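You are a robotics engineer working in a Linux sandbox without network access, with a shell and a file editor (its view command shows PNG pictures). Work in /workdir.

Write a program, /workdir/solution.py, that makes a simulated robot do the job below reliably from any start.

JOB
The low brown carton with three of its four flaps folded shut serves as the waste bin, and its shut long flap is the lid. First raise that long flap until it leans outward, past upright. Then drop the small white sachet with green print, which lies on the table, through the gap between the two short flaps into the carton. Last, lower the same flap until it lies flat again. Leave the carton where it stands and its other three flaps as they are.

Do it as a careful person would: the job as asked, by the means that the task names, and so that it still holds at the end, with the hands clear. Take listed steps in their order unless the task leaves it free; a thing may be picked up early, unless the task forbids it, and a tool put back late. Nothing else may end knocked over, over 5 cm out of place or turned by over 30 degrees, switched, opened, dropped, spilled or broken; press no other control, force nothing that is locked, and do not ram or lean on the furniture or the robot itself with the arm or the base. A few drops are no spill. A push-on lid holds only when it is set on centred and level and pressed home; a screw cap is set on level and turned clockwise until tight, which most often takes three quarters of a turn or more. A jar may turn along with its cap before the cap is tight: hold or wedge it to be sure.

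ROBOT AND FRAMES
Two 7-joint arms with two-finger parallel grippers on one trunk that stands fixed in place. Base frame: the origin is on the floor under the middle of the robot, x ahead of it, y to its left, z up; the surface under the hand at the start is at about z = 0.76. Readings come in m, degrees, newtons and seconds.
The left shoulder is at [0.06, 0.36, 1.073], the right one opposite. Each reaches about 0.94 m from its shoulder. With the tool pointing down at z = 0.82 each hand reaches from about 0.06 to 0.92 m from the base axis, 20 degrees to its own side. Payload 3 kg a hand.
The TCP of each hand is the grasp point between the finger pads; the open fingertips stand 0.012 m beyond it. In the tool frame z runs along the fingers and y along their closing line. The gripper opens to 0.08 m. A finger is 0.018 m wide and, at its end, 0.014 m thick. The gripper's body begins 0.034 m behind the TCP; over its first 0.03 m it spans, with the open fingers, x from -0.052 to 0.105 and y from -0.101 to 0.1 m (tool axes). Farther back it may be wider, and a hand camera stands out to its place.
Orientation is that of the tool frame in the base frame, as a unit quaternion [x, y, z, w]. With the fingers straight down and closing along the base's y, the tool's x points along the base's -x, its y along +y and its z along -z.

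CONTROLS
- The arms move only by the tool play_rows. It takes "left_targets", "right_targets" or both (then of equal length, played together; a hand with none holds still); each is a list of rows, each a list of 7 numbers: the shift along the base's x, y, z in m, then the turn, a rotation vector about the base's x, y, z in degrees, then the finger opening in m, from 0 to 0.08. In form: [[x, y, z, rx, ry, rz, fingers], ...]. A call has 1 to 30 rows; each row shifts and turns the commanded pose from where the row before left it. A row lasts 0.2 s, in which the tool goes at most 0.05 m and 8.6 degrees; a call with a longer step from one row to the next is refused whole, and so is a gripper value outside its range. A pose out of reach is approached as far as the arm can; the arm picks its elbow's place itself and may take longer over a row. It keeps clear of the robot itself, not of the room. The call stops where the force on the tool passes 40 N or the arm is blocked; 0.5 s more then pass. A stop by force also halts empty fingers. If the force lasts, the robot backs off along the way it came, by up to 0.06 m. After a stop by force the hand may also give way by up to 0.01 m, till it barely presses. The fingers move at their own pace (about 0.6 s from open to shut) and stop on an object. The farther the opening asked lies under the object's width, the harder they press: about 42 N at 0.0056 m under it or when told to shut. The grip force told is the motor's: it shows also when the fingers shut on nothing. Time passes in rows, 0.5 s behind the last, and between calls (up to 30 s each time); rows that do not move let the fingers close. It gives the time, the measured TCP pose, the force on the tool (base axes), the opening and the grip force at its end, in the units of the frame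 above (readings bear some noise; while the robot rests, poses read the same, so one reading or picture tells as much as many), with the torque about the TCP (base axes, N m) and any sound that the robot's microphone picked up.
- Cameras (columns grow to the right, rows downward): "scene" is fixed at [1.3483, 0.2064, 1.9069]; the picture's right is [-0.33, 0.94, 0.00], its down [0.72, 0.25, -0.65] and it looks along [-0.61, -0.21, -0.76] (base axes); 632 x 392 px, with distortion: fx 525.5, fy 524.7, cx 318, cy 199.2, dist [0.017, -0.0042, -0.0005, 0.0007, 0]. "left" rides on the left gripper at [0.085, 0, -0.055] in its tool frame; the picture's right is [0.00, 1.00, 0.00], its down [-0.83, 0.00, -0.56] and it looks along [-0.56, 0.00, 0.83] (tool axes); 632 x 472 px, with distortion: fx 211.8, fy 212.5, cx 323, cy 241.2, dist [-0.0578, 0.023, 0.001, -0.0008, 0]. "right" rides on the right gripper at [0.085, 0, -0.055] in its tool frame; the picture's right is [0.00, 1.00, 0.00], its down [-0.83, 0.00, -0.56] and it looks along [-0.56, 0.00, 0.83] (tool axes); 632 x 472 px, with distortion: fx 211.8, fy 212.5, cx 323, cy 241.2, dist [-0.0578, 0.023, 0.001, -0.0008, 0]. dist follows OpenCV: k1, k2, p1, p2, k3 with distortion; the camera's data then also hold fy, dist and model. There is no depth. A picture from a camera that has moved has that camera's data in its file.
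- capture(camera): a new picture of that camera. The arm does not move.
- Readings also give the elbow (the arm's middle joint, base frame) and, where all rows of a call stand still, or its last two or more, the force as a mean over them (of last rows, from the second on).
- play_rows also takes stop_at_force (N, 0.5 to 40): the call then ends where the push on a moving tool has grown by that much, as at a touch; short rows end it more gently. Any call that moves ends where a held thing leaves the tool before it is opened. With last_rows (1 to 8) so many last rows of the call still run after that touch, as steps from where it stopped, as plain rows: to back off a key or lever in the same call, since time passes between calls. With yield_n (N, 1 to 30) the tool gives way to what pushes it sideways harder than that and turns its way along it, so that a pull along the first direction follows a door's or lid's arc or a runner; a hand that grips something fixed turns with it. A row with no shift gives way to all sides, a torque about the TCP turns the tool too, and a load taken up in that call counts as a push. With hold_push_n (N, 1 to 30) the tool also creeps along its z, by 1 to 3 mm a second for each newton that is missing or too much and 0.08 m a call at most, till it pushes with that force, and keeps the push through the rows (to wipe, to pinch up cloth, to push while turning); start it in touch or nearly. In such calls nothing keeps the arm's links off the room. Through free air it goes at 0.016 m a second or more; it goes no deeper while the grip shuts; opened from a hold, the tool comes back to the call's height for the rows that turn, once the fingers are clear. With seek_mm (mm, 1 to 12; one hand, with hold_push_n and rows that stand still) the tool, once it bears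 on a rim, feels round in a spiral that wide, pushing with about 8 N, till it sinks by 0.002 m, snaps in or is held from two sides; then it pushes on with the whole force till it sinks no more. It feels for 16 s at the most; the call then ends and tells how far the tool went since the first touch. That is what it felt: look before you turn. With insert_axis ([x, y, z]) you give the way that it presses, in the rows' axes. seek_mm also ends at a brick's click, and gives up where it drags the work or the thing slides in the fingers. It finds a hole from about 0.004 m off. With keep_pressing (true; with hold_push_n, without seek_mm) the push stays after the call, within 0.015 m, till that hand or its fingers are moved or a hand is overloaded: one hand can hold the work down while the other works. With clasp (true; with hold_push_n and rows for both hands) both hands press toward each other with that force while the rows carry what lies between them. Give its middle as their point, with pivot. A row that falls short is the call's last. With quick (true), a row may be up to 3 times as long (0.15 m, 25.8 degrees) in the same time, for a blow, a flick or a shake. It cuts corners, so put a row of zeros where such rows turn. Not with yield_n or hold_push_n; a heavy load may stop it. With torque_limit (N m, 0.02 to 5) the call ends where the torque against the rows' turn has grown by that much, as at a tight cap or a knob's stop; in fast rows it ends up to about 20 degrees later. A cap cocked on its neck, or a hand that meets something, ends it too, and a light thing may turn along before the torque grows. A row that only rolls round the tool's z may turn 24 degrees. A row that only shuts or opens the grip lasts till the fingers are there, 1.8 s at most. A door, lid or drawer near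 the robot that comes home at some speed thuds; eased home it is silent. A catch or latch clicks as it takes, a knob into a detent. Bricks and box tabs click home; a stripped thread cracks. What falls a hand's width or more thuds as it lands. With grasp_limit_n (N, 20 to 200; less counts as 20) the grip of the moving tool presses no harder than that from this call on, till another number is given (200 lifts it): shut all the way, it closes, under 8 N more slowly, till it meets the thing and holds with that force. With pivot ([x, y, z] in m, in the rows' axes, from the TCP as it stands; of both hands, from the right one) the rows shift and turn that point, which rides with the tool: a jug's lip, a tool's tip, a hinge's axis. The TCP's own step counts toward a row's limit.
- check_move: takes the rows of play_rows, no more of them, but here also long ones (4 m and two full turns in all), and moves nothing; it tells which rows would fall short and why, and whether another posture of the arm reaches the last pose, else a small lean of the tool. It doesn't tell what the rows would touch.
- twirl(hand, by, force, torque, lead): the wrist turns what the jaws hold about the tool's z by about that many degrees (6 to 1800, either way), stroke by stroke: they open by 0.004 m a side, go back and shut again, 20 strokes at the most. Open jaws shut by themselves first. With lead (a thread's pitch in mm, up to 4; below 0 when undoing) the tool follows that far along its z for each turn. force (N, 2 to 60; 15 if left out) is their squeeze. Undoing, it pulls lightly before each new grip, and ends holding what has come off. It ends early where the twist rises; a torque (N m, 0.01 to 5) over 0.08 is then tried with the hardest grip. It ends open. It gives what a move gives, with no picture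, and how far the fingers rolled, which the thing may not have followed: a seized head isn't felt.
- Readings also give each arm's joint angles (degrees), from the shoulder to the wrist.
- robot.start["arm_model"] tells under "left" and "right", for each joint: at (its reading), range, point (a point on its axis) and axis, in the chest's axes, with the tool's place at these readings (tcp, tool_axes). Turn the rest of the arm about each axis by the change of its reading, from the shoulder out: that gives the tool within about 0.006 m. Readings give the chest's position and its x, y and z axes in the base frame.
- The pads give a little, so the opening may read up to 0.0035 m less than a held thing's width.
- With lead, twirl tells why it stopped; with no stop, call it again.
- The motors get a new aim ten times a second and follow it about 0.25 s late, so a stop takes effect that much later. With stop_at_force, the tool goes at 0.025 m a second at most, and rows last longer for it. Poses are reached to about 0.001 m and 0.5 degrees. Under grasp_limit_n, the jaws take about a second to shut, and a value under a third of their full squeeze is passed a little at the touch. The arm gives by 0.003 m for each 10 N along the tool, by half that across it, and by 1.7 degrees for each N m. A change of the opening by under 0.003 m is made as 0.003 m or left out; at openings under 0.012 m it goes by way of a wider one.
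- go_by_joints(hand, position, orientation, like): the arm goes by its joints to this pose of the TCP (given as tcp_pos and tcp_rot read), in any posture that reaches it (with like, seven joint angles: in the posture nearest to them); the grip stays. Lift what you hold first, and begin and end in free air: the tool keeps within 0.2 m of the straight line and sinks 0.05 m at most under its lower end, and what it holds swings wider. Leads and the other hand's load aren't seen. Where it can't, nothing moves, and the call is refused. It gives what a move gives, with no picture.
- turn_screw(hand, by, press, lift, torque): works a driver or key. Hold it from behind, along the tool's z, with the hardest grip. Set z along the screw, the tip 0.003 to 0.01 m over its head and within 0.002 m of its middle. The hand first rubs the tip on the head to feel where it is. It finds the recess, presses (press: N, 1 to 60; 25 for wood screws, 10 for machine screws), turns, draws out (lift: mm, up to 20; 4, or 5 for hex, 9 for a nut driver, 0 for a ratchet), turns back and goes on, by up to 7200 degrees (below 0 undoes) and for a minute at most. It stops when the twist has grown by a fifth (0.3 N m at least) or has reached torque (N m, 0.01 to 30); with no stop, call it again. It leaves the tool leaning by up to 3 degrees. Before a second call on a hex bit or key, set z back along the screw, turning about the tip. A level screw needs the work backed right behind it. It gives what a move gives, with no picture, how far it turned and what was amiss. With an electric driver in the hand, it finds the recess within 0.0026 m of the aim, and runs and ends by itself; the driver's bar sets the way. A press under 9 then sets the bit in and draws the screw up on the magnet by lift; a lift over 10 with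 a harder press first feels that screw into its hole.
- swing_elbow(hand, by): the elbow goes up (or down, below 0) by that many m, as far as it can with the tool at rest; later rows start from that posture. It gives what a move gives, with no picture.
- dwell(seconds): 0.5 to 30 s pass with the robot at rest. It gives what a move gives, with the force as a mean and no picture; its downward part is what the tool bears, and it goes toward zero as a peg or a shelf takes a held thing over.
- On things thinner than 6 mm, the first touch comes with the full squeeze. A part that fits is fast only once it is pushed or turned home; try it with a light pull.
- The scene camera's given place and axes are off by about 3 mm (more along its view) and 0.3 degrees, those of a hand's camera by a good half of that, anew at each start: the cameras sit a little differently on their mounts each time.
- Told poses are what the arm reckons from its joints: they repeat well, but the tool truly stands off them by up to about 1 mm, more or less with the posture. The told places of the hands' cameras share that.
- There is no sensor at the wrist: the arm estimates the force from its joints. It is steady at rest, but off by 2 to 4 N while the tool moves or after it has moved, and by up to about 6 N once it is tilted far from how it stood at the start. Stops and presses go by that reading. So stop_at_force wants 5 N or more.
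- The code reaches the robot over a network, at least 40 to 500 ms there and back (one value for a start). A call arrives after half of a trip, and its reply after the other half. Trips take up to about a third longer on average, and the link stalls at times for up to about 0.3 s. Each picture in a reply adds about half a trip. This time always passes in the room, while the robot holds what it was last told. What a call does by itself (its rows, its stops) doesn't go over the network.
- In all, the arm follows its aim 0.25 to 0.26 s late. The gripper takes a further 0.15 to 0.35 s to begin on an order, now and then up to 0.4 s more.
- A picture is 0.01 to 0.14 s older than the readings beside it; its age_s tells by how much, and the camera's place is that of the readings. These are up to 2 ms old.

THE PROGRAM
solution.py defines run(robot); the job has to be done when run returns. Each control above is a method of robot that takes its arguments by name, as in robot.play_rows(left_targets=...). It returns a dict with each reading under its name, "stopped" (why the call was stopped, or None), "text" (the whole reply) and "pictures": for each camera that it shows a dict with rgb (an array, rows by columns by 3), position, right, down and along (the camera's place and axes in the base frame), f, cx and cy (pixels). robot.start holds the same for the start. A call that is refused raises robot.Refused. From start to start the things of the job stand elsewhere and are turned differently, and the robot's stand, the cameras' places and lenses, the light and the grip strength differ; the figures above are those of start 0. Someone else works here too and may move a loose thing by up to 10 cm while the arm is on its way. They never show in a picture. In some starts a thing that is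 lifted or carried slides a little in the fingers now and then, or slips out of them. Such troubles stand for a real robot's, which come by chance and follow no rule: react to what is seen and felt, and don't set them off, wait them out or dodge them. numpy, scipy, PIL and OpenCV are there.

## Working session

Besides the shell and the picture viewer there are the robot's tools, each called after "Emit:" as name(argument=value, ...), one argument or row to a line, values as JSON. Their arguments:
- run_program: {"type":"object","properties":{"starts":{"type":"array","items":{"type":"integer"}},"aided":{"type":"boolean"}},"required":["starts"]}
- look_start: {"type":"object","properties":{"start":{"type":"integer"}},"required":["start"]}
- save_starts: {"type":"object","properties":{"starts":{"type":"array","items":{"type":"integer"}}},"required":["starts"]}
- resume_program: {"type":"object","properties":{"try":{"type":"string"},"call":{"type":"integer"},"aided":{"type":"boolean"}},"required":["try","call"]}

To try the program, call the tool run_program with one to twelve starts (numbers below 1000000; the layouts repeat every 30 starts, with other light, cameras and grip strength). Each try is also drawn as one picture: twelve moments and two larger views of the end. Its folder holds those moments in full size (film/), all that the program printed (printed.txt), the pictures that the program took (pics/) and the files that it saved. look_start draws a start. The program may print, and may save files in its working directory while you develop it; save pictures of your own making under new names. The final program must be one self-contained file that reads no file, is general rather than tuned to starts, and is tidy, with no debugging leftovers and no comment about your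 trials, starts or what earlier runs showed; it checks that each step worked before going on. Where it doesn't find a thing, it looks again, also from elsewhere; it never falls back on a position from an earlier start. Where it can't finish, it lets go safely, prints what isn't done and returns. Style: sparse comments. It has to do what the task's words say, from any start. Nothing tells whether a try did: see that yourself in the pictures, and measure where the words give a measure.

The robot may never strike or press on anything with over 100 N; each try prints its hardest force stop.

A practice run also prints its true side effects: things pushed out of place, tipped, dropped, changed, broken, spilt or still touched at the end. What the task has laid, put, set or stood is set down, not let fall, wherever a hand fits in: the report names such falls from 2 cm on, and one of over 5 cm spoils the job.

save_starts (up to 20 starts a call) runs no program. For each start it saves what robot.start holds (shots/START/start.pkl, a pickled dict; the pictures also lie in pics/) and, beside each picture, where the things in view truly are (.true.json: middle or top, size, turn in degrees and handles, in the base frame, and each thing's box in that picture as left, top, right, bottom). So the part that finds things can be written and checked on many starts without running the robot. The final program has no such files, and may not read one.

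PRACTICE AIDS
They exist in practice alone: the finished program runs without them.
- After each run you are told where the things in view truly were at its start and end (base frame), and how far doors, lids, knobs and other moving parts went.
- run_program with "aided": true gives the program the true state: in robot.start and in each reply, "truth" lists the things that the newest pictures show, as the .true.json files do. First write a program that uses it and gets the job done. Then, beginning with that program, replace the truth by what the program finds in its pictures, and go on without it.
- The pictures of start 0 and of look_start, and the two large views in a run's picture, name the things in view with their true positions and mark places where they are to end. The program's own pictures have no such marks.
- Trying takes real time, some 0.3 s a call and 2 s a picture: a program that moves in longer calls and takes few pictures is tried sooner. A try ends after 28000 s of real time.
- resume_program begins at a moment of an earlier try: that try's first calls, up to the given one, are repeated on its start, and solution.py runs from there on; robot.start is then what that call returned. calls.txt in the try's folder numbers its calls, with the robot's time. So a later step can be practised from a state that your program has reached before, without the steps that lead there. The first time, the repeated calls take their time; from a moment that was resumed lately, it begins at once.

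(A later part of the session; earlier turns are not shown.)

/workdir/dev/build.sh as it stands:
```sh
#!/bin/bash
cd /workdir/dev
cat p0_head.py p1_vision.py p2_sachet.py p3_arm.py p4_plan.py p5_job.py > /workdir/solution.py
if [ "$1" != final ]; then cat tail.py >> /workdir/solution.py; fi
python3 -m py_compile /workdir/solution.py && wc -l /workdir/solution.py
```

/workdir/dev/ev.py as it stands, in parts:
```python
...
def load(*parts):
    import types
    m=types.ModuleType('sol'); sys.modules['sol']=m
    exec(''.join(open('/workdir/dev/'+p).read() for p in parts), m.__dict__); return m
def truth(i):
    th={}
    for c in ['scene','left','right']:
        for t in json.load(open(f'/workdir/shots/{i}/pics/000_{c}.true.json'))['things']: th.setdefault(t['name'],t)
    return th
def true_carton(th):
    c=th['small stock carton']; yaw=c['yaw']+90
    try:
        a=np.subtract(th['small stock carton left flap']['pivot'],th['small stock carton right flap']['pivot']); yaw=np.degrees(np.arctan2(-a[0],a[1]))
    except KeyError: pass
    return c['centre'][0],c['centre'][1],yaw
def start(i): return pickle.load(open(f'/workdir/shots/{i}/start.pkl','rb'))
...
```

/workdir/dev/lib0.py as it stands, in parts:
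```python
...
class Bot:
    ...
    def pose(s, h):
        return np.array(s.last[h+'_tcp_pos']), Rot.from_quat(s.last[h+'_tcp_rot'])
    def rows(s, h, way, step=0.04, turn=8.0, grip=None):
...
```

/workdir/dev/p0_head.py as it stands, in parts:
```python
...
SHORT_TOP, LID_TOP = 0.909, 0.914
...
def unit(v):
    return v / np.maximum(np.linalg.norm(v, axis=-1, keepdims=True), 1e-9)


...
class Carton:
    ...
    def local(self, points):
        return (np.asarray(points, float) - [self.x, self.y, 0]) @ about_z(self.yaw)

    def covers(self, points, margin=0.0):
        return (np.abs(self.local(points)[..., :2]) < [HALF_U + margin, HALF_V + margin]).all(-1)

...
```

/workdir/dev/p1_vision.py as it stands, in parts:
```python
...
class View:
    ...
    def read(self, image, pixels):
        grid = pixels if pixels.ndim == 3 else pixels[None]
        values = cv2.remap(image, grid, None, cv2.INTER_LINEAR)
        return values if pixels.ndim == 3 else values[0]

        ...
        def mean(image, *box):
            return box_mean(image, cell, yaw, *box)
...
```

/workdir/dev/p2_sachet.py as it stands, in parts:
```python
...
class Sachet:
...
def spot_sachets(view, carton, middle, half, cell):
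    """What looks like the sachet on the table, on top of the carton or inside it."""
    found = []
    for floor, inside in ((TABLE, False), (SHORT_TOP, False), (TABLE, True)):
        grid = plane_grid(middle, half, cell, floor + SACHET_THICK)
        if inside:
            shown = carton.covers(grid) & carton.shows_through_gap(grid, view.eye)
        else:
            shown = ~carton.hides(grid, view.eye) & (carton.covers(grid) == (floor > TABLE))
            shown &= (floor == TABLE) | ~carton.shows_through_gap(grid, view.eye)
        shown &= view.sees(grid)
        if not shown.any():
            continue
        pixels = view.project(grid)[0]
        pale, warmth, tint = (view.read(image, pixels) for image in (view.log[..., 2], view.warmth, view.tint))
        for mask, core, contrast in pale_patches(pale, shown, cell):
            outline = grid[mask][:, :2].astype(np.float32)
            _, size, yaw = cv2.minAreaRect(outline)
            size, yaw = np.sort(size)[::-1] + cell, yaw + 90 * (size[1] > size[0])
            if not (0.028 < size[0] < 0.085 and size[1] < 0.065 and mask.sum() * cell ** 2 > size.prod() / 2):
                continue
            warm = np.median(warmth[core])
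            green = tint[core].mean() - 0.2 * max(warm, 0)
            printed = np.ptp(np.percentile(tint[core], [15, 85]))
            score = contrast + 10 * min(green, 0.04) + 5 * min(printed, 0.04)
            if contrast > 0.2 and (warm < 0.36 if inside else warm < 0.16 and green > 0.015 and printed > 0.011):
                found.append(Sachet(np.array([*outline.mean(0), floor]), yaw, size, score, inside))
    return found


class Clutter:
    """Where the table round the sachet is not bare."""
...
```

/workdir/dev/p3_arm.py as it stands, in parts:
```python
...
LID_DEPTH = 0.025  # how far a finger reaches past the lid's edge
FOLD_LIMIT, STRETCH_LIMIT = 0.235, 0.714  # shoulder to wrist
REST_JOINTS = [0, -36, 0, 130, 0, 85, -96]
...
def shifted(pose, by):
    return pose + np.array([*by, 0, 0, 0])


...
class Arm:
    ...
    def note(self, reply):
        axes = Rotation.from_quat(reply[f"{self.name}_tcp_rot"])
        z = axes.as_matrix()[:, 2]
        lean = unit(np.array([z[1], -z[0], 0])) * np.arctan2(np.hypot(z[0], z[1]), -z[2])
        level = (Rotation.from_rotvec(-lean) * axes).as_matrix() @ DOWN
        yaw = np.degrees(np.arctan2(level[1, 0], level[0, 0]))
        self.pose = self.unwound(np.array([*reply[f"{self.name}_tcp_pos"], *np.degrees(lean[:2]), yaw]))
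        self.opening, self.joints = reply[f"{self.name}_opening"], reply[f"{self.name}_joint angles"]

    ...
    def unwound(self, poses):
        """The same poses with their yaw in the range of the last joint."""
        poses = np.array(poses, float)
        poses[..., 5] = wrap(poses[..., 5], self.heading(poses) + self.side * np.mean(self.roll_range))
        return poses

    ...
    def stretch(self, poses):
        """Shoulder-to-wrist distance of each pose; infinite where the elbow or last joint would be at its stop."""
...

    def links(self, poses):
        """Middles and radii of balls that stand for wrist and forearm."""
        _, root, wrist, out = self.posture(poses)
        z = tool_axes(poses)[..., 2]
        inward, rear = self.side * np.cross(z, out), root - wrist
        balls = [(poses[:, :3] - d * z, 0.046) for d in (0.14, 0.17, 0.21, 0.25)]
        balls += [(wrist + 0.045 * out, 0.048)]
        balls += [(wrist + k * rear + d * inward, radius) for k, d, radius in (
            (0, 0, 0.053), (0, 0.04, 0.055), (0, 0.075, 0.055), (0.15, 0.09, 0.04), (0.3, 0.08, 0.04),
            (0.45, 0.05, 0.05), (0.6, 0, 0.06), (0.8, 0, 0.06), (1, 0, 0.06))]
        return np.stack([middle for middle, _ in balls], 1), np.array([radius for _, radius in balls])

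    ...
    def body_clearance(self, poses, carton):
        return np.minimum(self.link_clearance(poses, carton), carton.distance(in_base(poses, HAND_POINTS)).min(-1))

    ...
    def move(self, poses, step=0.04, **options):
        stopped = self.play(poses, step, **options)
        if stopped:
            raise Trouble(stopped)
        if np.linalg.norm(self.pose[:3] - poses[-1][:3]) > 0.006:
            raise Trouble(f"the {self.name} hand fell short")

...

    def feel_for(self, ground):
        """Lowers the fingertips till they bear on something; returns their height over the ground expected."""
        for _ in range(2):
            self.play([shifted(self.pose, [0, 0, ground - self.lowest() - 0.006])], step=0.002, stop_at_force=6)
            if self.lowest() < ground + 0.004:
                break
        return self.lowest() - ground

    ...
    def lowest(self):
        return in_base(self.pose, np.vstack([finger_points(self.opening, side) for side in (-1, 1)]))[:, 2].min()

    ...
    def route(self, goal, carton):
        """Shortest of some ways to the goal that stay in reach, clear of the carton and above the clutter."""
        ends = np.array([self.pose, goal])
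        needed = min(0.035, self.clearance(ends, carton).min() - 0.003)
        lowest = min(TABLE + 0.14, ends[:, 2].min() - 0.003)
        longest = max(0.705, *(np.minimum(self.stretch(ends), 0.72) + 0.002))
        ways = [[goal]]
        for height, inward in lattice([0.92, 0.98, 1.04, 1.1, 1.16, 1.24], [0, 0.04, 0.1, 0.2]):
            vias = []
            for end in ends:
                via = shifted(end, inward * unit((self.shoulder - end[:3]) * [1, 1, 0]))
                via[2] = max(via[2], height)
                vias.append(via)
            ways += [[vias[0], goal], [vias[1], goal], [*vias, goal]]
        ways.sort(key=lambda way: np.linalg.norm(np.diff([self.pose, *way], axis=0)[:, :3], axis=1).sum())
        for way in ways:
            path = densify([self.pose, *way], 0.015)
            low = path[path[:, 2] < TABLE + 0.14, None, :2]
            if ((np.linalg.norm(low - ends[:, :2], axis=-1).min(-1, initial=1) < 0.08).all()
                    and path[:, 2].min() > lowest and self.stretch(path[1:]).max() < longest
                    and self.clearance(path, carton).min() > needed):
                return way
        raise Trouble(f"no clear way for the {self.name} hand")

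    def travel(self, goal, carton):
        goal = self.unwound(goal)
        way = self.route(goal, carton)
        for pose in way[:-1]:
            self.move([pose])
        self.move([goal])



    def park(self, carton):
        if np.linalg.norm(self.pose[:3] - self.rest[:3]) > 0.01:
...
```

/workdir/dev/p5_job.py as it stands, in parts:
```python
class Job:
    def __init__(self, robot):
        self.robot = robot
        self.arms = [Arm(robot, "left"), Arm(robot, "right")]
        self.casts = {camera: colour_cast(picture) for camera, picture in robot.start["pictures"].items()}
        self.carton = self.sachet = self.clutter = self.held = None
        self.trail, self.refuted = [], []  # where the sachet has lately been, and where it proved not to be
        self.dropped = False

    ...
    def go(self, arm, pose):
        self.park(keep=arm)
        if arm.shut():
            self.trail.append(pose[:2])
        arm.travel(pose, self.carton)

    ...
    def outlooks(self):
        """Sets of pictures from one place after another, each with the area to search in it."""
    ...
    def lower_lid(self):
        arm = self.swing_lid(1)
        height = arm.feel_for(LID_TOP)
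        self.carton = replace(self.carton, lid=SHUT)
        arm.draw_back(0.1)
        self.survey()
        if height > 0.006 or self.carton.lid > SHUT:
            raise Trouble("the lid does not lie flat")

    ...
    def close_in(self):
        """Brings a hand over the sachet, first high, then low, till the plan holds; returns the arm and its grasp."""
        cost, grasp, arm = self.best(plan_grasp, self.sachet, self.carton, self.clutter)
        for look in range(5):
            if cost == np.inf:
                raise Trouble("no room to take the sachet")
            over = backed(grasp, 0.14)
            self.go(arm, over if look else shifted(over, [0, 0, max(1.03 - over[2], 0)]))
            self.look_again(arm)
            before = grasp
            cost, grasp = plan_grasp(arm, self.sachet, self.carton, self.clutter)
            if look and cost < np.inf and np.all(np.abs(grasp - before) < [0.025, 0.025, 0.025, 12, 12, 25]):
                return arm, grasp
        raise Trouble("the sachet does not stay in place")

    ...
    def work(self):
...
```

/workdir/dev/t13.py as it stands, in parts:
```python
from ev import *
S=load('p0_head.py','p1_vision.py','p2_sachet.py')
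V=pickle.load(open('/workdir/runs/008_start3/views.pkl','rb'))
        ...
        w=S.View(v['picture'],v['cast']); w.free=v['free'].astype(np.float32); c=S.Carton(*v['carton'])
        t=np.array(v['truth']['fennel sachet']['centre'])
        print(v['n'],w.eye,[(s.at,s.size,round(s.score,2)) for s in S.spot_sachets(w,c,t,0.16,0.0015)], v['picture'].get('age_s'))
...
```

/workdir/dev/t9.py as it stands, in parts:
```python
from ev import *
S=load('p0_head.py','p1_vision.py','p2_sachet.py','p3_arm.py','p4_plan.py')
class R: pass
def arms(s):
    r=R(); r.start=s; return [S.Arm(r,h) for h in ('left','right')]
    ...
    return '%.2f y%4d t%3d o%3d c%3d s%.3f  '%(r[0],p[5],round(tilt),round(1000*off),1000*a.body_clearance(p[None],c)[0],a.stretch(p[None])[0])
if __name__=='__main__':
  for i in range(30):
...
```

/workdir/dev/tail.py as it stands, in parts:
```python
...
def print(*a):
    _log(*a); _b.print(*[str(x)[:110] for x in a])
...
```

View /workdir/v/a.png

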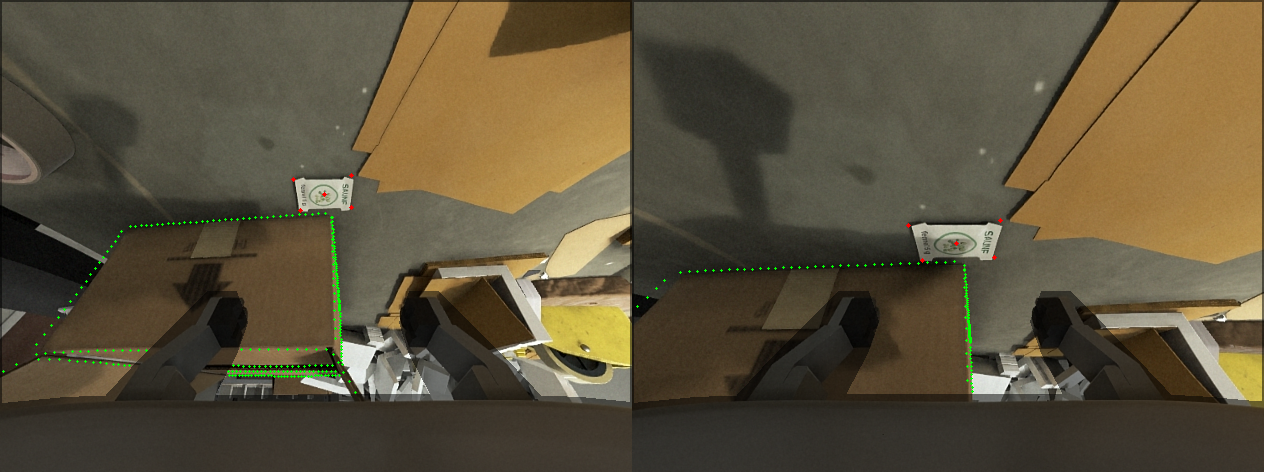

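```bash
cd /workdir/dev; python3 - <<'E'
import re
s=open('p2_sachet.py').read()
s=s.replace("""            outline = grid[mask][:, :2].astype(np.float32)
            _, size, yaw = cv2.minAreaRect(outline)
""","""            centre, size, yaw = cv2.minAreaRect(grid[mask][:, :2].astype(np.float32))
""").replace("np.array([*outline.mean(0), floor])","np.array([*centre, floor])")
open('p2_sachet.py','w').write(s)
s=open('p3_arm.py').read()
s=s.replace('''    def links(self, poses):''','''    def drawn_in(self, pose, distance):
        return shifted(pose, distance * unit((self.shoulder - pose[:3]) * [1, 1, 0]))

    def in_reach(self, pose):
        """The pose, drawn in toward the shoulder as far as the arm's length asks."""
        poses = self.unwound([self.drawn_in(pose, distance) for distance in np.arange(0, 0.2, 0.02)])
        return poses[np.argmax(self.stretch(poses) < EASY_STRETCH)]

    def links(self, poses):''')
s=s.replace("FOLD_LIMIT, STRETCH_LIMIT = 0.235, 0.714  # shoulder to wrist","FOLD_LIMIT, EASY_STRETCH, STRETCH_LIMIT = 0.235, 0.705, 0.714  # shoulder to wrist")
s=s.replace("longest = max(0.705,","longest = max(EASY_STRETCH,")
s=s.replace("via = shifted(end, inward * unit((self.shoulder - end[:3]) * [1, 1, 0]))","via = self.drawn_in(end, inward)")
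s=s.replace("""        self.move([goal])



    def park""","""        self.move([goal])

    def park""")
open('p3_arm.py','w').write(s)
s=open('p5_job.py').read()
s=s.replace("self.go(arm, over if look else shifted(over, [0, 0, max(1.03 - over[2], 0)]))","self.go(arm, over if look else arm.in_reach(shifted(over, [0, 0, max(1.03 - over[2], 0)])))")
open('p5_job.py','w').write(s)
E
cat > mock.py <<'E'
"""Kinematic mock: true state instead of pictures, perfect rows."""
from ev import *
from scipy.spatial.transform import Rotation
from multiprocessing import Pool
S=load('p0_head.py','p1_vision.py','p2_sachet.py','p3_arm.py','p4_plan.py','p5_job.py')
class Refused(Exception): pass
class Mock:
    Refused=Refused
    def __init__(s,i,dsach=(0,0,0),dcart=(0,0,0)):
        s.start=start(i); th=truth(i); x,y,yaw=true_carton(th); s.c0=S.Carton(x,y,yaw)
        s.c=S.Carton(x+dcart[0],y+dcart[1],yaw+dcart[2]); t=th['fennel sachet']
        s.s0=np.array([*t['centre'][:2],0.76]); s.sa=s.s0+[dsach[0],dsach[1],0]; s.syaw=175+dsach[2]; s.inside=False
        s.st={k:v for k,v in s.start.items() if k.startswith(('left_','right_'))}; s.held=None; s.n=0; s.minclear=1; s.maxs=0; s.notes=[]
    def rep(s,stopped=None): return dict(s.st,stopped=stopped)
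    def dwell(s,seconds): return s.rep()
    def play_rows(s,stop_at_force=None,grasp_limit_n=None,**kw):
        (k,rows),=kw.items(); h=k.split('_')[0]; s.n+=1; arm=s.job.arms[h=='right']
        p=np.array(s.st[h+'_tcp_pos'],float); r=Rotation.from_quat(s.st[h+'_tcp_rot']); stopped=None
        for row in rows:
            assert np.linalg.norm(row[:3])<=0.05 and np.linalg.norm(row[3:6])<=8.6,row
            p=p+row[:3]; r=Rotation.from_rotvec(row[3:6],degrees=True)*r
            s.st[h+'_tcp_pos']=p; s.st[h+'_tcp_rot']=r.as_quat(); arm.note(s.rep())
            s.maxs=max(s.maxs,arm.stretch(arm.pose[None])[0])
            if not s.job.swinging: s.minclear=min(s.minclear,arm.body_clearance(arm.pose[None],s.job.carton)[0]) if s.job.carton else 1
            ground=S.LID_TOP if s.c.covers(p) and s.job.swinging else 0.76
            if stop_at_force==6 and arm.lowest()<ground+0.001: stopped='touch'; break
        o=rows[-1][6]
        if o<0.01:
            if s.held is None and np.linalg.norm(p[:2]-s.sa[:2])<0.05: s.held=h
            o=0.007 if s.held==h else 0
        elif s.held==h:
            s.held=None; s.sa=np.array([*p[:2],0.76]); s.inside=bool(s.c.covers(p)); s.notes.append('in' if s.inside else 'down')
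        s.st[h+'_opening']=o
        return s.rep(stopped)
class V:
    def __init__(s,eye): s.eye=eye
    def sees(s,p): return np.ones(len(p),bool)
class Job(S.Job):
    swinging=False
    def __init__(s,robot):
        super().__init__(robot); robot.job=s
        vs=[S.Job.view(s,c,p) for c,p in robot.start['pictures'].items()]; s.cl=S.Clutter(vs,robot.c0,robot.s0)
    def view(s,camera,picture=None): return V(np.array([1.3,0.2,1.9]))
    def first_look(s): s.carton=s.robot.c
    def locate_carton(s,views): return True
    def survey(s): s.park(); s.swinging=False; return [s.view('scene')]
    def swing_lid(s,f):
        s.swinging=True; s.robot.notes.append('up' if f<0 else 'dn'); return super().swing_lid(f)
    def spot(s,views,*a): m=s.robot; return S.Sachet(m.sa.copy(),m.syaw,np.array([0.059,0.046]),1.3,m.inside)
    def find_sachet(s):
        for views,area in s.outlooks():
            s.sachet=s.spot(views); s.dropped=s.sachet.inside; s.clutter=s.cl; return
    def pick(s): s.robot.notes.append('pick'); super().pick()
def one(args):
    m=Mock(*args); j=Job(m); t=time.time()
    try: j.work(); res='ok'
    except S.Trouble as e: res='FAIL '+str(e)
    return args,res,m.notes,m.n,round(m.minclear,3),round(m.maxs,3),np.round(m.c.local(m.s0+[*args[1][:2],0])[:2],3),np.round(m.s0[:2]+args[1][:2],3),round(time.time()-t)
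if __name__=='__main__':
    with Pool(6) as P:
        for r in P.imap(one,[(i,(0,0,0),(0,0,0)) for i in (map(int,sys.argv[1:]) if sys.argv[1:] else range(30))]): print(r[0][0],*r[1:])
E
nproc; OMP_NUM_THREADS=1 python3 mock.py
```

```text
2
0 ok ['pick', 'up', 'in', 'dn'] 29 0.009 0.704 [0.222 0.192] [0.801 0.142] 7
1 ok ['up', 'pick', 'in', 'dn'] 28 0.019 0.7 [0.179 0.236] [0.801 0.092] 10
2 ok ['up', 'pick', 'in', 'dn'] 28 0.025 0.683 [0.137 0.277] [0.751 0.092] 12
3 ok ['up', 'pick', 'in', 'dn'] 28 0.008 0.676 [0.133 0.223] [0.751 0.092] 22
4 ok ['up', 'pick', 'in', 'dn'] 28 0.019 0.707 [0.16  0.262] [0.801 0.092] 13
5 ok ['pick', 'up', 'in', 'dn'] 28 0.013 0.704 [0.269 0.185] [0.801 0.142] 6
6 ok ['pick', 'up', 'in', 'dn'] 29 0.009 0.704 [0.203 0.164] [0.801 0.142] 8
7 ok ['up', 'pick', 'in', 'dn'] 28 0.025 0.639 [0.156 0.286] [0.701 0.142] 16
8 ok ['pick', 'up', 'in', 'dn'] 30 0.017 0.657 [0.276 0.218] [0.751 0.142] 7
9 ok ['pick', 'up', 'in', 'dn'] 29 0.017 0.694 [0.204 0.277] [0.801 0.092] 10
10 ok ['pick', 'up', 'in', 'dn'] 28 0.014 0.704 [0.265 0.24 ] [0.801 0.142] 7
11 ok ['pick', 'up', 'in', 'dn'] 30 0.019 0.639 [0.261 0.295] [0.801 0.142] 7
12 ok ['pick', 'up', 'in', 'dn'] 29 0.017 0.639 [0.218 0.27 ] [0.701 0.142] 10
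13 ok ['pick', 'up', 'in', 'dn'] 29 0.012 0.627 [0.277 0.217] [0.701 0.142] 7
14 ok ['up', 'pick', 'in', 'dn'] 28 0.021 0.704 [0.158 0.265] [0.801 0.142] 10
15 ok ['up', 'pick', 'in', 'dn'] 28 0.016 0.701 [0.136 0.244] [0.801 0.142] 16
16 ok ['up', 'pick', 'in', 'dn'] 29 0.022 0.669 [0.132 0.27 ] [0.751 0.142] 9
17 ok ['up', 'pick', 'in', 'dn'] 27 0.025 0.592 [0.243 0.418] [0.501 0.702] 7
18 ok ['pick', 'up', 'in', 'dn'] 29 0.008 0.707 [0.184 0.16 ] [0.801 0.142] 15
19 ok ['up', 'pick', 'in', 'dn'] 28 0.017 0.706 [0.169 0.269] [0.801 0.092] 15
20 ok ['up', 'pick', 'in', 'dn'] 28 0.02 0.688 [0.177 0.251] [0.801 0.192] 9
21 ok ['up', 'pick', 'in', 'dn'] 29 0.012 0.609 [0.135 0.233] [0.601 0.142] 24
22 ok ['pick', 'up', 'in', 'dn'] 29 0.009 0.715 [0.201 0.194] [0.801 0.092] 10
23 ok ['up', 'pick', 'in', 'dn'] 29 0.017 0.691 [0.138 0.26 ] [0.801 0.192] 9
24 ok ['pick', 'up', 'in', 'dn'] 29 0.025 0.657 [0.272 0.297] [0.751 0.192] 7
25 ok ['up', 'pick', 'in', 'dn'] 28 0.017 0.696 [0.12  0.245] [0.801 0.092] 13
26 ok ['pick', 'up', 'in', 'dn'] 30 0.021 0.65 [0.222 0.275] [0.701 0.142] 9
27 ok ['pick', 'up', 'in', 'dn'] 29 0.009 0.691 [0.221 0.211] [0.801 0.192] 6
28 ok ['up', 'pick', 'in', 'dn'] 28 0.025 0.704 [0.182 0.288] [0.801 0.142] 8
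29 ok ['pick', 'up', 'in', 'dn'] 29 0.009 0.7 [0.198 0.191] [0.801 0.192] 8
```

```bash
cd /workdir/dev; python3 - <<'E'
s=open('p3_arm.py').read()
s=s.replace("def feel_for(self, ground):","def feel_for(self, ground, step=0.002):").replace("0.006])], step=0.002, stop_at_force=6)","0.006])], step, stop_at_force=6)")
open('p3_arm.py','w').write(s)
s=open('p5_job.py').read()
s=s.replace("arm.feel_for(LID_TOP)","arm.feel_for(LID_TOP, step=0.001)")
open('p5_job.py','w').write(s)
E
./build.sh
cat > mock2.py <<'E'
from mock import *
rng=np.random.default_rng(int(sys.argv[1])); jobs=[]
while len(jobs)<int(sys.argv[2]):
    i=int(rng.integers(30)); a=rng.uniform(0,2*np.pi); d=rng.uniform(0.04,0.1); ds=(round(d*np.cos(a),3),round(d*np.sin(a),3),int(rng.uniform(-30,30)))
    th=truth(i); c=S.Carton(*true_carton(th)); p=np.array(th['fennel sachet']['centre'])+[*ds[:2],0]
    if c.covers(p,0.035): continue
    jobs.append((i,ds,(0,0,0)))
with Pool(2) as P:
    for r in P.imap(one,jobs): print(*r[0][:2],*r[1:],flush=True)
E
(OMP_NUM_THREADS=1 nohup python3 mock2.py 1 100 > mock2.txt 2>&1 &)
```

```text
1096 /workdir/solution.py
```

Emit:
run_program(
  starts=[37,38,39,40,41,42,44,45,52],
  aided=true,
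)

```text
start 37: the program ran to its end; ended at 121 s after 51 calls; force stops 0; side effects: none; picture: runs/009_start37/film.png
truly, at the start (base frame, m): small stock carton back flap middle [0.617, -0.145, 0.912], turned to -90.0 degrees (shut -90.0, open 60.0); fennel sachet middle [0.701, 0.142, 0.763]; small stock carton middle [0.548, -0.146, 0.833], turned -89.0 degrees; small stock carton right flap middle [0.549, -0.264, 0.907], turned to -90.0 degrees (shut -90.0, open 60.0); small stock carton left flap middle [0.547, -0.028, 0.907], turned to -90.0 degrees (shut -90.0, open 60.0); small stock carton front flap middle [0.352, -0.148, 0.946], turned to 60.0 degrees (shut -90.0, open 60.0); narrow foam corner middle [0.714, -0.456, 0.822], turned 146.0 degrees; thin parcel tape roll middle [0.45, 0.25, 0.778], turned -90.0 degrees
truly, at the end (base frame, m): small stock carton back flap middle [0.617, -0.145, 0.912], turned to -90.0 degrees (shut -90.0, open 60.0); small stock carton middle [0.548, -0.146, 0.833], turned -89.0 degrees; small stock carton right flap middle [0.549, -0.265, 0.907], turned to -90.0 degrees (shut -90.0, open 60.0); small stock carton front flap middle [0.352, -0.148, 0.946], turned to 60.0 degrees (shut -90.0, open 60.0); small kraft card middle [0.654, 0.479, 0.852], turned -90.0 degrees
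truly, parts that move: small stock carton back flap turns from -90 (shut) to 60 (open) degrees: -90 at the start, -90 to 31.8 on the way, -90 at the end; small stock carton right flap turns from -90 (shut) to 60 (open) degrees: -90 at the start, -90 to -90 on the way, -90 at the end; small stock carton left flap turns from -90 (shut) to 60 (open) degrees: -90 at the start, -90 to -90 on the way, -90 at the end; small stock carton front flap turns from -90 (shut) to 60 (open) degrees: 60 at the start, 60 to 60 on the way, 60 at the end

start 38: the program ran to its end; ended at 118 s after 53 calls; force stops 0; side effects: none; picture: runs/009_start38/film.png
truly, at the start (base frame, m): small stock carton back flap middle [0.541, -0.073, 0.912], turned to -90.0 degrees (shut -90.0, open 60.0); fennel sachet middle [0.751, 0.142, 0.763]; small stock carton middle [0.472, -0.072, 0.833], turned -91.0 degrees; small stock carton left flap middle [0.474, 0.046, 0.907], turned to -90.0 degrees (shut -90.0, open 60.0); small stock carton right flap middle [0.47, -0.191, 0.907], turned to -90.0 degrees (shut -90.0, open 60.0); small stock carton front flap middle [0.276, -0.069, 0.946], turned to 60.0 degrees (shut -90.0, open 60.0); narrow foam corner middle [0.764, -0.457, 0.822], turned 146.0 degrees; thin parcel tape roll middle [0.5, 0.25, 0.778], turned -90.0 degrees
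truly, at the end (base frame, m): small stock carton back flap middle [0.541, -0.073, 0.912], turned to -90.0 degrees (shut -90.0, open 60.0); small stock carton middle [0.472, -0.072, 0.833], turned -91.0 degrees; small stock carton right flap middle [0.47, -0.191, 0.907], turned to -90.0 degrees (shut -90.0, open 60.0)
truly, parts that move: small stock carton back flap turns from -90 (shut) to 60 (open) degrees: -90 at the start, -90 to 30.6 on the way, -90 at the end; small stock carton left flap turns from -90 (shut) to 60 (open) degrees: -90 at the start, -90 to -90 on the way, -90 at the end; small stock carton right flap turns from -90 (shut) to 60 (open) degrees: -90 at the start, -90 to -90 on the way, -90 at the end; small stock carton front flap turns from -90 (shut) to 60 (open) degrees: 60 at the start, 60 to 60 on the way, 60 at the end

start 39: the program ran to its end; ended at 126 s after 51 calls; force stops 0; side effects: none; picture: runs/009_start39/film.png
truly, at the start (base frame, m): small stock carton back flap middle [0.656, -0.18, 0.912], turned to -90.0 degrees (shut -90.0, open 60.0); fennel sachet middle [0.801, 0.092, 0.763]; small stock carton middle [0.587, -0.177, 0.833], turned -92.0 degrees; small stock carton right flap middle [0.582, -0.295, 0.907], turned to -90.0 degrees (shut -90.0, open 60.0); small stock carton left flap middle [0.592, -0.059, 0.907], turned to -90.0 degrees (shut -90.0, open 60.0); small stock carton front flap middle [0.391, -0.169, 0.946], turned to 60.0 degrees (shut -90.0, open 60.0); thin parcel tape roll middle [0.55, 0.2, 0.778], turned -90.0 degrees
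truly, at the end (base frame, m): small stock carton back flap middle [0.656, -0.18, 0.912], turned to -90.0 degrees (shut -90.0, open 60.0); small stock carton middle [0.587, -0.177, 0.833], turned -92.0 degrees; small stock carton front flap middle [0.391, -0.169, 0.946], turned to 60.0 degrees (shut -90.0, open 60.0); small stock carton right flap middle [0.582, -0.295, 0.907], turned to -90.0 degrees (shut -90.0, open 60.0)
truly, parts that move: small stock carton back flap turns from -90 (shut) to 60 (open) degrees: -90 at the start, -90 to 40.6 on the way, -90 at the end; small stock carton right flap turns from -90 (shut) to 60 (open) degrees: -90 at the start, -90 to -90 on the way, -90 at the end; small stock carton left flap turns from -90 (shut) to 60 (open) degrees: -90 at the start, -90 to -90 on the way, -90 at the end; small stock carton front flap turns from -90 (shut) to 60 (open) degrees: 60 at the start, 60 to 60 on the way, 60 at the end

start 40: the program ran to its end; ended at 125 s after 52 calls; force stops 0; side effects: none; picture: runs/009_start40/film.png
truly, at the start (base frame, m): small stock carton back flap middle [0.597, -0.091, 0.912], turned to -90.0 degrees (shut -90.0, open 60.0); fennel sachet middle [0.801, 0.142, 0.763]; small stock carton middle [0.528, -0.089, 0.833], turned -92.0 degrees; small stock carton right flap middle [0.524, -0.208, 0.907], turned to -90.0 degrees (shut -90.0, open 60.0); small stock carton left flap middle [0.532, 0.029, 0.907], turned to -90.0 degrees (shut -90.0, open 60.0); small stock carton front flap middle [0.332, -0.083, 0.946], turned to 60.0 degrees (shut -90.0, open 60.0)
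truly, at the end (base frame, m): small stock carton back flap middle [0.597, -0.091, 0.912], turned to -90.0 degrees (shut -90.0, open 60.0); small stock carton middle [0.528, -0.089, 0.833], turned -92.0 degrees; small stock carton right flap middle [0.524, -0.208, 0.907], turned to -90.0 degrees (shut -90.0, open 60.0); small stock carton front flap middle [0.332, -0.083, 0.946], turned to 60.0 degrees (shut -90.0, open 60.0)
truly, parts that move: small stock carton back flap turns from -90 (shut) to 60 (open) degrees: -90 at the start, -90 to 30.9 on the way, -90 at the end; small stock carton right flap turns from -90 (shut) to 60 (open) degrees: -90 at the start, -90 to -90 on the way, -90 at the end; small stock carton left flap turns from -90 (shut) to 60 (open) degrees: -90 at the start, -90 to -90 on the way, -90 at the end; small stock carton front flap turns from -90 (shut) to 60 (open) degrees: 60 at the start, 60 to 60 on the way, 60 at the end

start 41: the program ran to its end; ended at 106 s after 52 calls; force stops 0; side effects: none; picture: runs/009_start41/film.png
truly, at the start (base frame, m): small stock carton back flap middle [0.594, -0.143, 0.912], turned to -90.0 degrees (shut -90.0, open 60.0); fennel sachet middle [0.801, 0.142, 0.763]; small stock carton middle [0.525, -0.139, 0.833], turned -93.0 degrees; small stock carton right flap middle [0.519, -0.257, 0.907], turned to -90.0 degrees (shut -90.0, open 60.0); small stock carton left flap middle [0.531, -0.021, 0.907], turned to -90.0 degrees (shut -90.0, open 60.0); small stock carton front flap middle [0.329, -0.129, 0.946], turned to 60.0 degrees (shut -90.0, open 60.0)
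truly, at the end (base frame, m): small stock carton back flap middle [0.594, -0.143, 0.912], turned to -90.0 degrees (shut -90.0, open 60.0); small stock carton middle [0.525, -0.139, 0.833], turned -93.0 degrees; small stock carton right flap middle [0.519, -0.257, 0.907], turned to -90.0 degrees (shut -90.0, open 60.0); small stock carton front flap middle [0.329, -0.129, 0.946], turned to 60.0 degrees (shut -90.0, open 60.0)
truly, parts that move: small stock carton back flap turns from -90 (shut) to 60 (open) degrees: -90 at the start, -90 to 30.9 on the way, -90 at the end; small stock carton right flap turns from -90 (shut) to 60 (open) degrees: -90 at the start, -90 to -90 on the way, -90 at the end; small stock carton left flap turns from -90 (shut) to 60 (open) degrees: -90 at the start, -90 to -90 on the way, -90 at the end; small stock carton front flap turns from -90 (shut) to 60 (open) degrees: 60 at the start, 60 to 60 on the way, 60 at the end

start 42: the program ran to its end; ended at 115 s after 53 calls; force stops 0; side effects: none; picture: runs/009_start42/film.png
truly, at the start (base frame, m): small stock carton back flap middle [0.537, -0.119, 0.912], turned to -90.0 degrees (shut -90.0, open 60.0); fennel sachet middle [0.701, 0.142, 0.763]; small stock carton middle [0.468, -0.115, 0.833], turned -93.0 degrees; small stock carton right flap middle [0.461, -0.233, 0.907], turned to -90.0 degrees (shut -90.0, open 60.0); small stock carton left flap middle [0.475, 0.003, 0.907], turned to -90.0 degrees (shut -90.0, open 60.0); narrow foam corner middle [0.714, -0.456, 0.822], turned 146.0 degrees; small stock carton front flap middle [0.272, -0.104, 0.946], turned to 60.0 degrees (shut -90.0, open 60.0)
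truly, at the end (base frame, m): small stock carton back flap middle [0.537, -0.119, 0.912], turned to -90.0 degrees (shut -90.0, open 60.0); small stock carton middle [0.468, -0.115, 0.833], turned -93.0 degrees; small stock carton right flap middle [0.461, -0.233, 0.907], turned to -90.0 degrees (shut -90.0, open 60.0); small kraft card middle [0.654, 0.479, 0.852], turned -90.0 degrees; small stock carton front flap middle [0.272, -0.104, 0.946], turned to 60.0 degrees (shut -90.0, open 60.0)
truly, parts that move: small stock carton back flap turns from -90 (shut) to 60 (open) degrees: -90 at the start, -90 to 30.9 on the way, -90 at the end; small stock carton right flap turns from -90 (shut) to 60 (open) degrees: -90 at the start, -90 to -90 on the way, -90 at the end; small stock carton left flap turns from -90 (shut) to 60 (open) degrees: -90 at the start, -90 to -90 on the way, -90 at the end; small stock carton front flap turns from -90 (shut) to 60 (open) degrees: 60 at the start, 60 to 60 on the way, 60 at the end

start 44: the program ran to its end; ended at 116 s after 50 calls; force stops 0; side effects: none; picture: runs/009_start44/film.png
truly, at the start (base frame, m): small stock carton back flap middle [0.715, -0.124, 0.912], turned to -90.0 degrees (shut -90.0, open 60.0); fennel sachet middle [0.801, 0.142, 0.763]; small stock carton middle [0.646, -0.125, 0.833], turned -90.0 degrees; small stock carton right flap middle [0.647, -0.243, 0.907], turned to -90.0 degrees (shut -90.0, open 60.0); small stock carton front flap middle [0.45, -0.127, 0.946], turned to 60.0 degrees (shut -90.0, open 60.0); small stock carton left flap middle [0.645, -0.007, 0.907], turned to -90.0 degrees (shut -90.0, open 60.0)
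truly, at the end (base frame, m): small stock carton back flap middle [0.715, -0.124, 0.914], turned to -88.2 degrees (shut -90.0, open 60.0); small stock carton middle [0.646, -0.125, 0.833], turned -89.0 degrees; small stock carton front flap middle [0.45, -0.127, 0.946], turned to 60.0 degrees (shut -90.0, open 60.0); small stock carton right flap middle [0.647, -0.243, 0.907], turned to -90.0 degrees (shut -90.0, open 60.0)
truly, parts that move: small stock carton back flap turns from -90 (shut) to 60 (open) degrees: -90 at the start, -90 to 31.1 on the way, -88.2 at the end; small stock carton right flap turns from -90 (shut) to 60 (open) degrees: -90 at the start, -90 to -90 on the way, -90 at the end; small stock carton front flap turns from -90 (shut) to 60 (open) degrees: 60 at the start, 60 to 60 on the way, 60 at the end; small stock carton left flap turns from -90 (shut) to 60 (open) degrees: -90 at the start, -90 to -90 on the way, -90 at the end

start 45: the program ran to its end; ended at 107 s after 51 calls; force stops 0; side effects: none; picture: runs/009_start45/film.png
truly, at the start (base frame, m): small stock carton back flap middle [0.734, -0.102, 0.912], turned to -90.0 degrees (shut -90.0, open 60.0); fennel sachet middle [0.801, 0.142, 0.763]; small stock carton middle [0.665, -0.102, 0.833], turned -90.0 degrees; small stock carton front flap middle [0.469, -0.102, 0.946], turned to 60.0 degrees (shut -90.0, open 60.0); small stock carton right flap middle [0.665, -0.221, 0.907], turned to -90.0 degrees (shut -90.0, open 60.0); small stock carton left flap middle [0.665, 0.016, 0.907], turned to -90.0 degrees (shut -90.0, open 60.0); thin parcel tape roll middle [0.55, 0.25, 0.778], turned -90.0 degrees
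truly, at the end (base frame, m): small stock carton back flap middle [0.734, -0.102, 0.912], turned to -90.0 degrees (shut -90.0, open 60.0); small stock carton middle [0.665, -0.102, 0.833], turned -90.0 degrees; small stock carton front flap middle [0.469, -0.102, 0.946], turned to 60.0 degrees (shut -90.0, open 60.0); small stock carton right flap middle [0.665, -0.221, 0.907], turned to -90.0 degrees (shut -90.0, open 60.0)
truly, parts that move: small stock carton back flap turns from -90 (shut) to 60 (open) degrees: -90 at the start, -90 to 31.7 on the way, -90 at the end; small stock carton front flap turns from -90 (shut) to 60 (open) degrees: 60 at the start, 60 to 60 on the way, 60 at the end; small stock carton right flap turns from -90 (shut) to 60 (open) degrees: -90 at the start, -90 to -90 on the way, -90 at the end; small stock carton left flap turns from -90 (shut) to 60 (open) degrees: -90 at the start, -90 to -90 on the way, -90 at the end

start 52: the program ran to its end; ended at 117 s after 51 calls; force stops 0; side effects: none; picture: runs/009_start52/film.png
truly, at the start (base frame, m): small stock carton back flap middle [0.672, -0.104, 0.912], turned to -90.0 degrees (shut -90.0, open 60.0); fennel sachet middle [0.801, 0.092, 0.763]; small stock carton middle [0.603, -0.105, 0.833], turned -89.0 degrees; small stock carton front flap middle [0.407, -0.109, 0.946], turned to 60.0 degrees (shut -90.0, open 60.0); small stock carton right flap middle [0.605, -0.224, 0.907], turned to -90.0 degrees (shut -90.0, open 60.0); small stock carton left flap middle [0.601, 0.013, 0.907], turned to -90.0 degrees (shut -90.0, open 60.0); thin parcel tape roll middle [0.55, 0.2, 0.778], turned -90.0 degrees
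truly, at the end (base frame, m): small stock carton back flap middle [0.672, -0.104, 0.912], turned to -90.0 degrees (shut -90.0, open 60.0); small stock carton middle [0.603, -0.105, 0.833], turned -89.0 degrees; small stock carton right flap middle [0.605, -0.224, 0.907], turned to -90.0 degrees (shut -90.0, open 60.0); small stock carton front flap middle [0.407, -0.108, 0.946], turned to 60.0 degrees (shut -90.0, open 60.0)
truly, parts that move: small stock carton back flap turns from -90 (shut) to 60 (open) degrees: -90 at the start, -90 to 31.4 on the way, -90 at the end; small stock carton front flap turns from -90 (shut) to 60 (open) degrees: 60 at the start, 60 to 60 on the way, 60 at the end; small stock carton right flap turns from -90 (shut) to 60 (open) degrees: -90 at the start, -90 to -90 on the way, -90 at the end; small stock carton left flap turns from -90 (shut) to 60 (open) degrees: -90 at the start, -90 to -90 on the way, -90 at the end
```

```bash
cd /workdir; for s in 37 38 39 40 41 42 44 45 52; do echo "== $s: $(grep -c thud runs/009_start$s/log.txt) thud; $(grep -E '^  touch' runs/009_start$s/log.txt | tr '\n' ' ') $(grep inside runs/009_start$s/log.txt | cut -c1-70) $(grep END runs/009_start$s/log.txt | cut -c38-)"; done; echo; grep -A12 "> lower_lid" runs/009_start44/log.txt | cut -c1-200; echo; grep -A12 "> raise_lid" runs/009_start39/log.txt | cut -c1-200; echo; wc -l dev/mock2.txt; grep -v " ok " dev/mock2.txt
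```

```text
== 37: 0 thud;   touch 0.0005   touch -0.0003    spot [ 0.548 -0.146  0.76 ] yaw 90 [0.05  0.038] 1.01 inside    TRUE 9.0 lid -90.0 sachet [0.547, -0.145, 0.777]
== 38: 0 thud;   touch 0.0002   touch -0.0003    spot [ 0.473 -0.082  0.76 ] yaw 63 [0.063 0.048] 0.95 inside    TRUE 1.0 lid -90.0 sachet [0.473, -0.084, 0.772]
== 39: 0 thud;   touch -0.0000   touch 0.0001    spot [ 0.578 -0.171  0.76 ] yaw 88 [0.063 0.044] 0.98 inside    TRUE 2.0 lid -90.0 sachet [0.576, -0.173, 0.771]
== 40: 1 thud;   touch 0.0005   touch -0.0003    spot [ 0.522 -0.088  0.76 ] yaw 85 [0.064 0.047] 1.13 inside    TRUE 2.0 lid -90.0 sachet [0.52, -0.092, 0.771]
== 41: 1 thud;   touch 0.0004   touch 0.0001    spot [ 0.526 -0.158  0.76 ] yaw 66 [0.064 0.049] 0.89 inside    TRUE 3.0 lid -90.0 sachet [0.526, -0.156, 0.772]
== 42: 0 thud;   touch 0.0004   touch -0.0000    spot [ 0.459 -0.106  0.76 ] yaw 99 [0.062 0.045] 0.93 inside    TRUE 3.0 lid -90.0 sachet [0.461, -0.106, 0.771]
== 44: 0 thud;   touch -0.0000   touch 0.0012    spot [ 0.66  -0.135  0.76 ] yaw 97 [0.048 0.037] 0.96 inside    TRUE 9.0 lid -88.2 sachet [0.663, -0.135, 0.78]
== 45: 0 thud;   touch -0.0001   touch -0.0001    spot [ 0.686 -0.106  0.76 ] yaw 95 [0.046 0.033] 0.91 inside    TRUE 0.0 lid -90.0 sachet [0.681, -0.102, 0.779]
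== 52: 0 thud;   touch 0.0003   touch -0.0002    spot [ 0.609 -0.101  0.76 ] yaw 95 [0.063 0.051] 1.06 inside    TRUE 9.0 lid -90.0 sachet [0.61, -0.103, 0.771]

> lower_lid
   #40 r t94.5 n7 [0.8014, -0.2245, 1.1015] F[-1.3, 0.5, -0.6] o0.0801 J[-20, 30, 39, 86, -30, 50, -64]  
  locate_carton True 0.6460 -0.1231 0.7 lid 30.0    TRUE [0.646, -0.125, 0.833] -89.0 lid 31.1 sachet [0.663, -0.135, 0.78]
   #43 r t100.7 n10 [0.8414, -0.2205, 1.01] F[-0.8, 0.3, 0.5] o0.0801 J[-14, 42, 33, 80, -36, 45, -61]  
   #44 r t106.8 n26 [0.6331, -0.2228, 0.9387] F[-0.8, 0.3, -2.1] o0.0801 J[-27, 24, 43, 114, -19, 53, -64]  
   #45 r t109.9 n16 [0.6329, -0.2229, 0.9305] F[-2.7, 0.1, 2.2] o0.0799 J[-28, 25, 44, 114, -21, 52, -63] stopped in row 12 (right hand): touch 
  touch 0.0012
   #46 r t112.0 n6 [0.639, -0.2234, 1.0299] F[-2.0, 1.8, 0.8] o0.0801 J[-31, 17, 48, 108, -13, 64, -68]  
   #47 r t114.6 n9 [0.4199, -0.4202, 1.2192] F[-2.8, 0.1, -0.4] o0.0801 J[-40, -39, 22, 130, 14, 87, -114]  
  locate_carton True 0.6462 -0.1220 0.9 lid -90.0    TRUE [0.646, -0.125, 0.833] -89.0 lid -88.2 sachet [0.663, -0.135, 0.78]
  survey False 0.6462 -0.1220 0.9 lid -90.0    TRUE [0.646, -0.125, 0.833] -89.0 lid -88.2 sachet [0.663, -0.135, 0.78]
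END    TRUE [0.646, -0.125, 0.833] -89.0 lid -88.2 sachet [0.663, -0.135, 0.78]

> raise_lid
   #20 r t50.0 n9 [0.545, -0.179, 0.9898] F[0.0, -1.2, 1.1] o0.08 J[-25, -6, 40, 145, -78, 8, 4]  
  locate_carton True 0.5902 -0.1744 -1.8 lid -90.0    TRUE [0.587, -0.177, 0.833] -92.0 lid -90.0 sachet [0.718, 0.13, 0.976]
   #23 r t56.6 n10 [0.6132, -0.1759, 0.9121] F[-0.5, -1.6, 0.6] o0.08 J[-27, 20, 43, 129, -106, 21, 20]  
   #24 r t62.6 n26 [0.8044, -0.1807, 1.0451] F[-1.1, -0.1, -0.4] o0.08 J[-24, 35, 44, 96, -67, 31, -30]  
   #25 r t64.7 n6 [0.741, -0.1792, 1.1214] F[1.2, -1.0, 0.9] o0.08 J[-36, 19, 55, 108, -54, 31, -35]  
   #26 r t67.9 n11 [0.4195, -0.4192, 1.2207] F[0.4, 0.0, 0.5] o0.08 J[-40, -39, 22, 130, 14, 87, -114]  
  locate_carton True 0.5888 -0.1766 -1.9 lid 30.0    TRUE [0.587, -0.177, 0.833] -92.0 lid 31.9 sachet [0.717, 0.13, 0.976]
  survey False 0.5888 -0.1766 -1.9 lid 40.5    TRUE [0.587, -0.177, 0.833] -92.0 lid 31.9 sachet [0.717, 0.13, 0.976]
> drop
   #30 l t73.0 n9 [0.5888, -0.172, 1.0405] F[1.2, 0.8, -0.4] o0.0078 J[62, 44, -27, 62, 18, 78, -55]  
  locate_carton True 0.5882 -0.1776 -2.2 lid 40.5    TRUE [0.587, -0.177, 0.833] -92.0 lid 31.9 sachet [0.589, -0.176, 1.04]
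   #33 l t80.9 n8 [0.5883, -0.1729, 0.8999] F[0.6, -0.1, 0.7] o0.0078 J[62, 50, -25, 72, 21, 62, -57]  

100 dev/mock2.txt
6 (np.float64(0.06), np.float64(-0.071), -1) FAIL no room to take the sachet ['up', 'pick'] 7 0.291 0.638 [0.267 0.097] [0.861 0.071] 6
22 (np.float64(-0.012), np.float64(-0.055), -21) FAIL no room to take the sachet ['up', 'pick'] 7 0.261 0.614 [0.188 0.139] [0.789 0.037] 2
20 (np.float64(-0.043), np.float64(0.021), 27) FAIL no clear way for the left hand ['up', 'pick'] 8 0.037 0.692 [0.134 0.271] [0.758 0.213] 5
1 (np.float64(0.031), np.float64(-0.053), 26) FAIL no room to take the sachet ['up', 'pick'] 7 0.283 0.613 [0.211 0.184] [0.832 0.039] 2
20 (np.float64(0.038), np.float64(-0.091), -18) FAIL no room to take the sachet ['up', 'pick'] 7 0.256 0.647 [0.216 0.16 ] [0.839 0.101] 2
```

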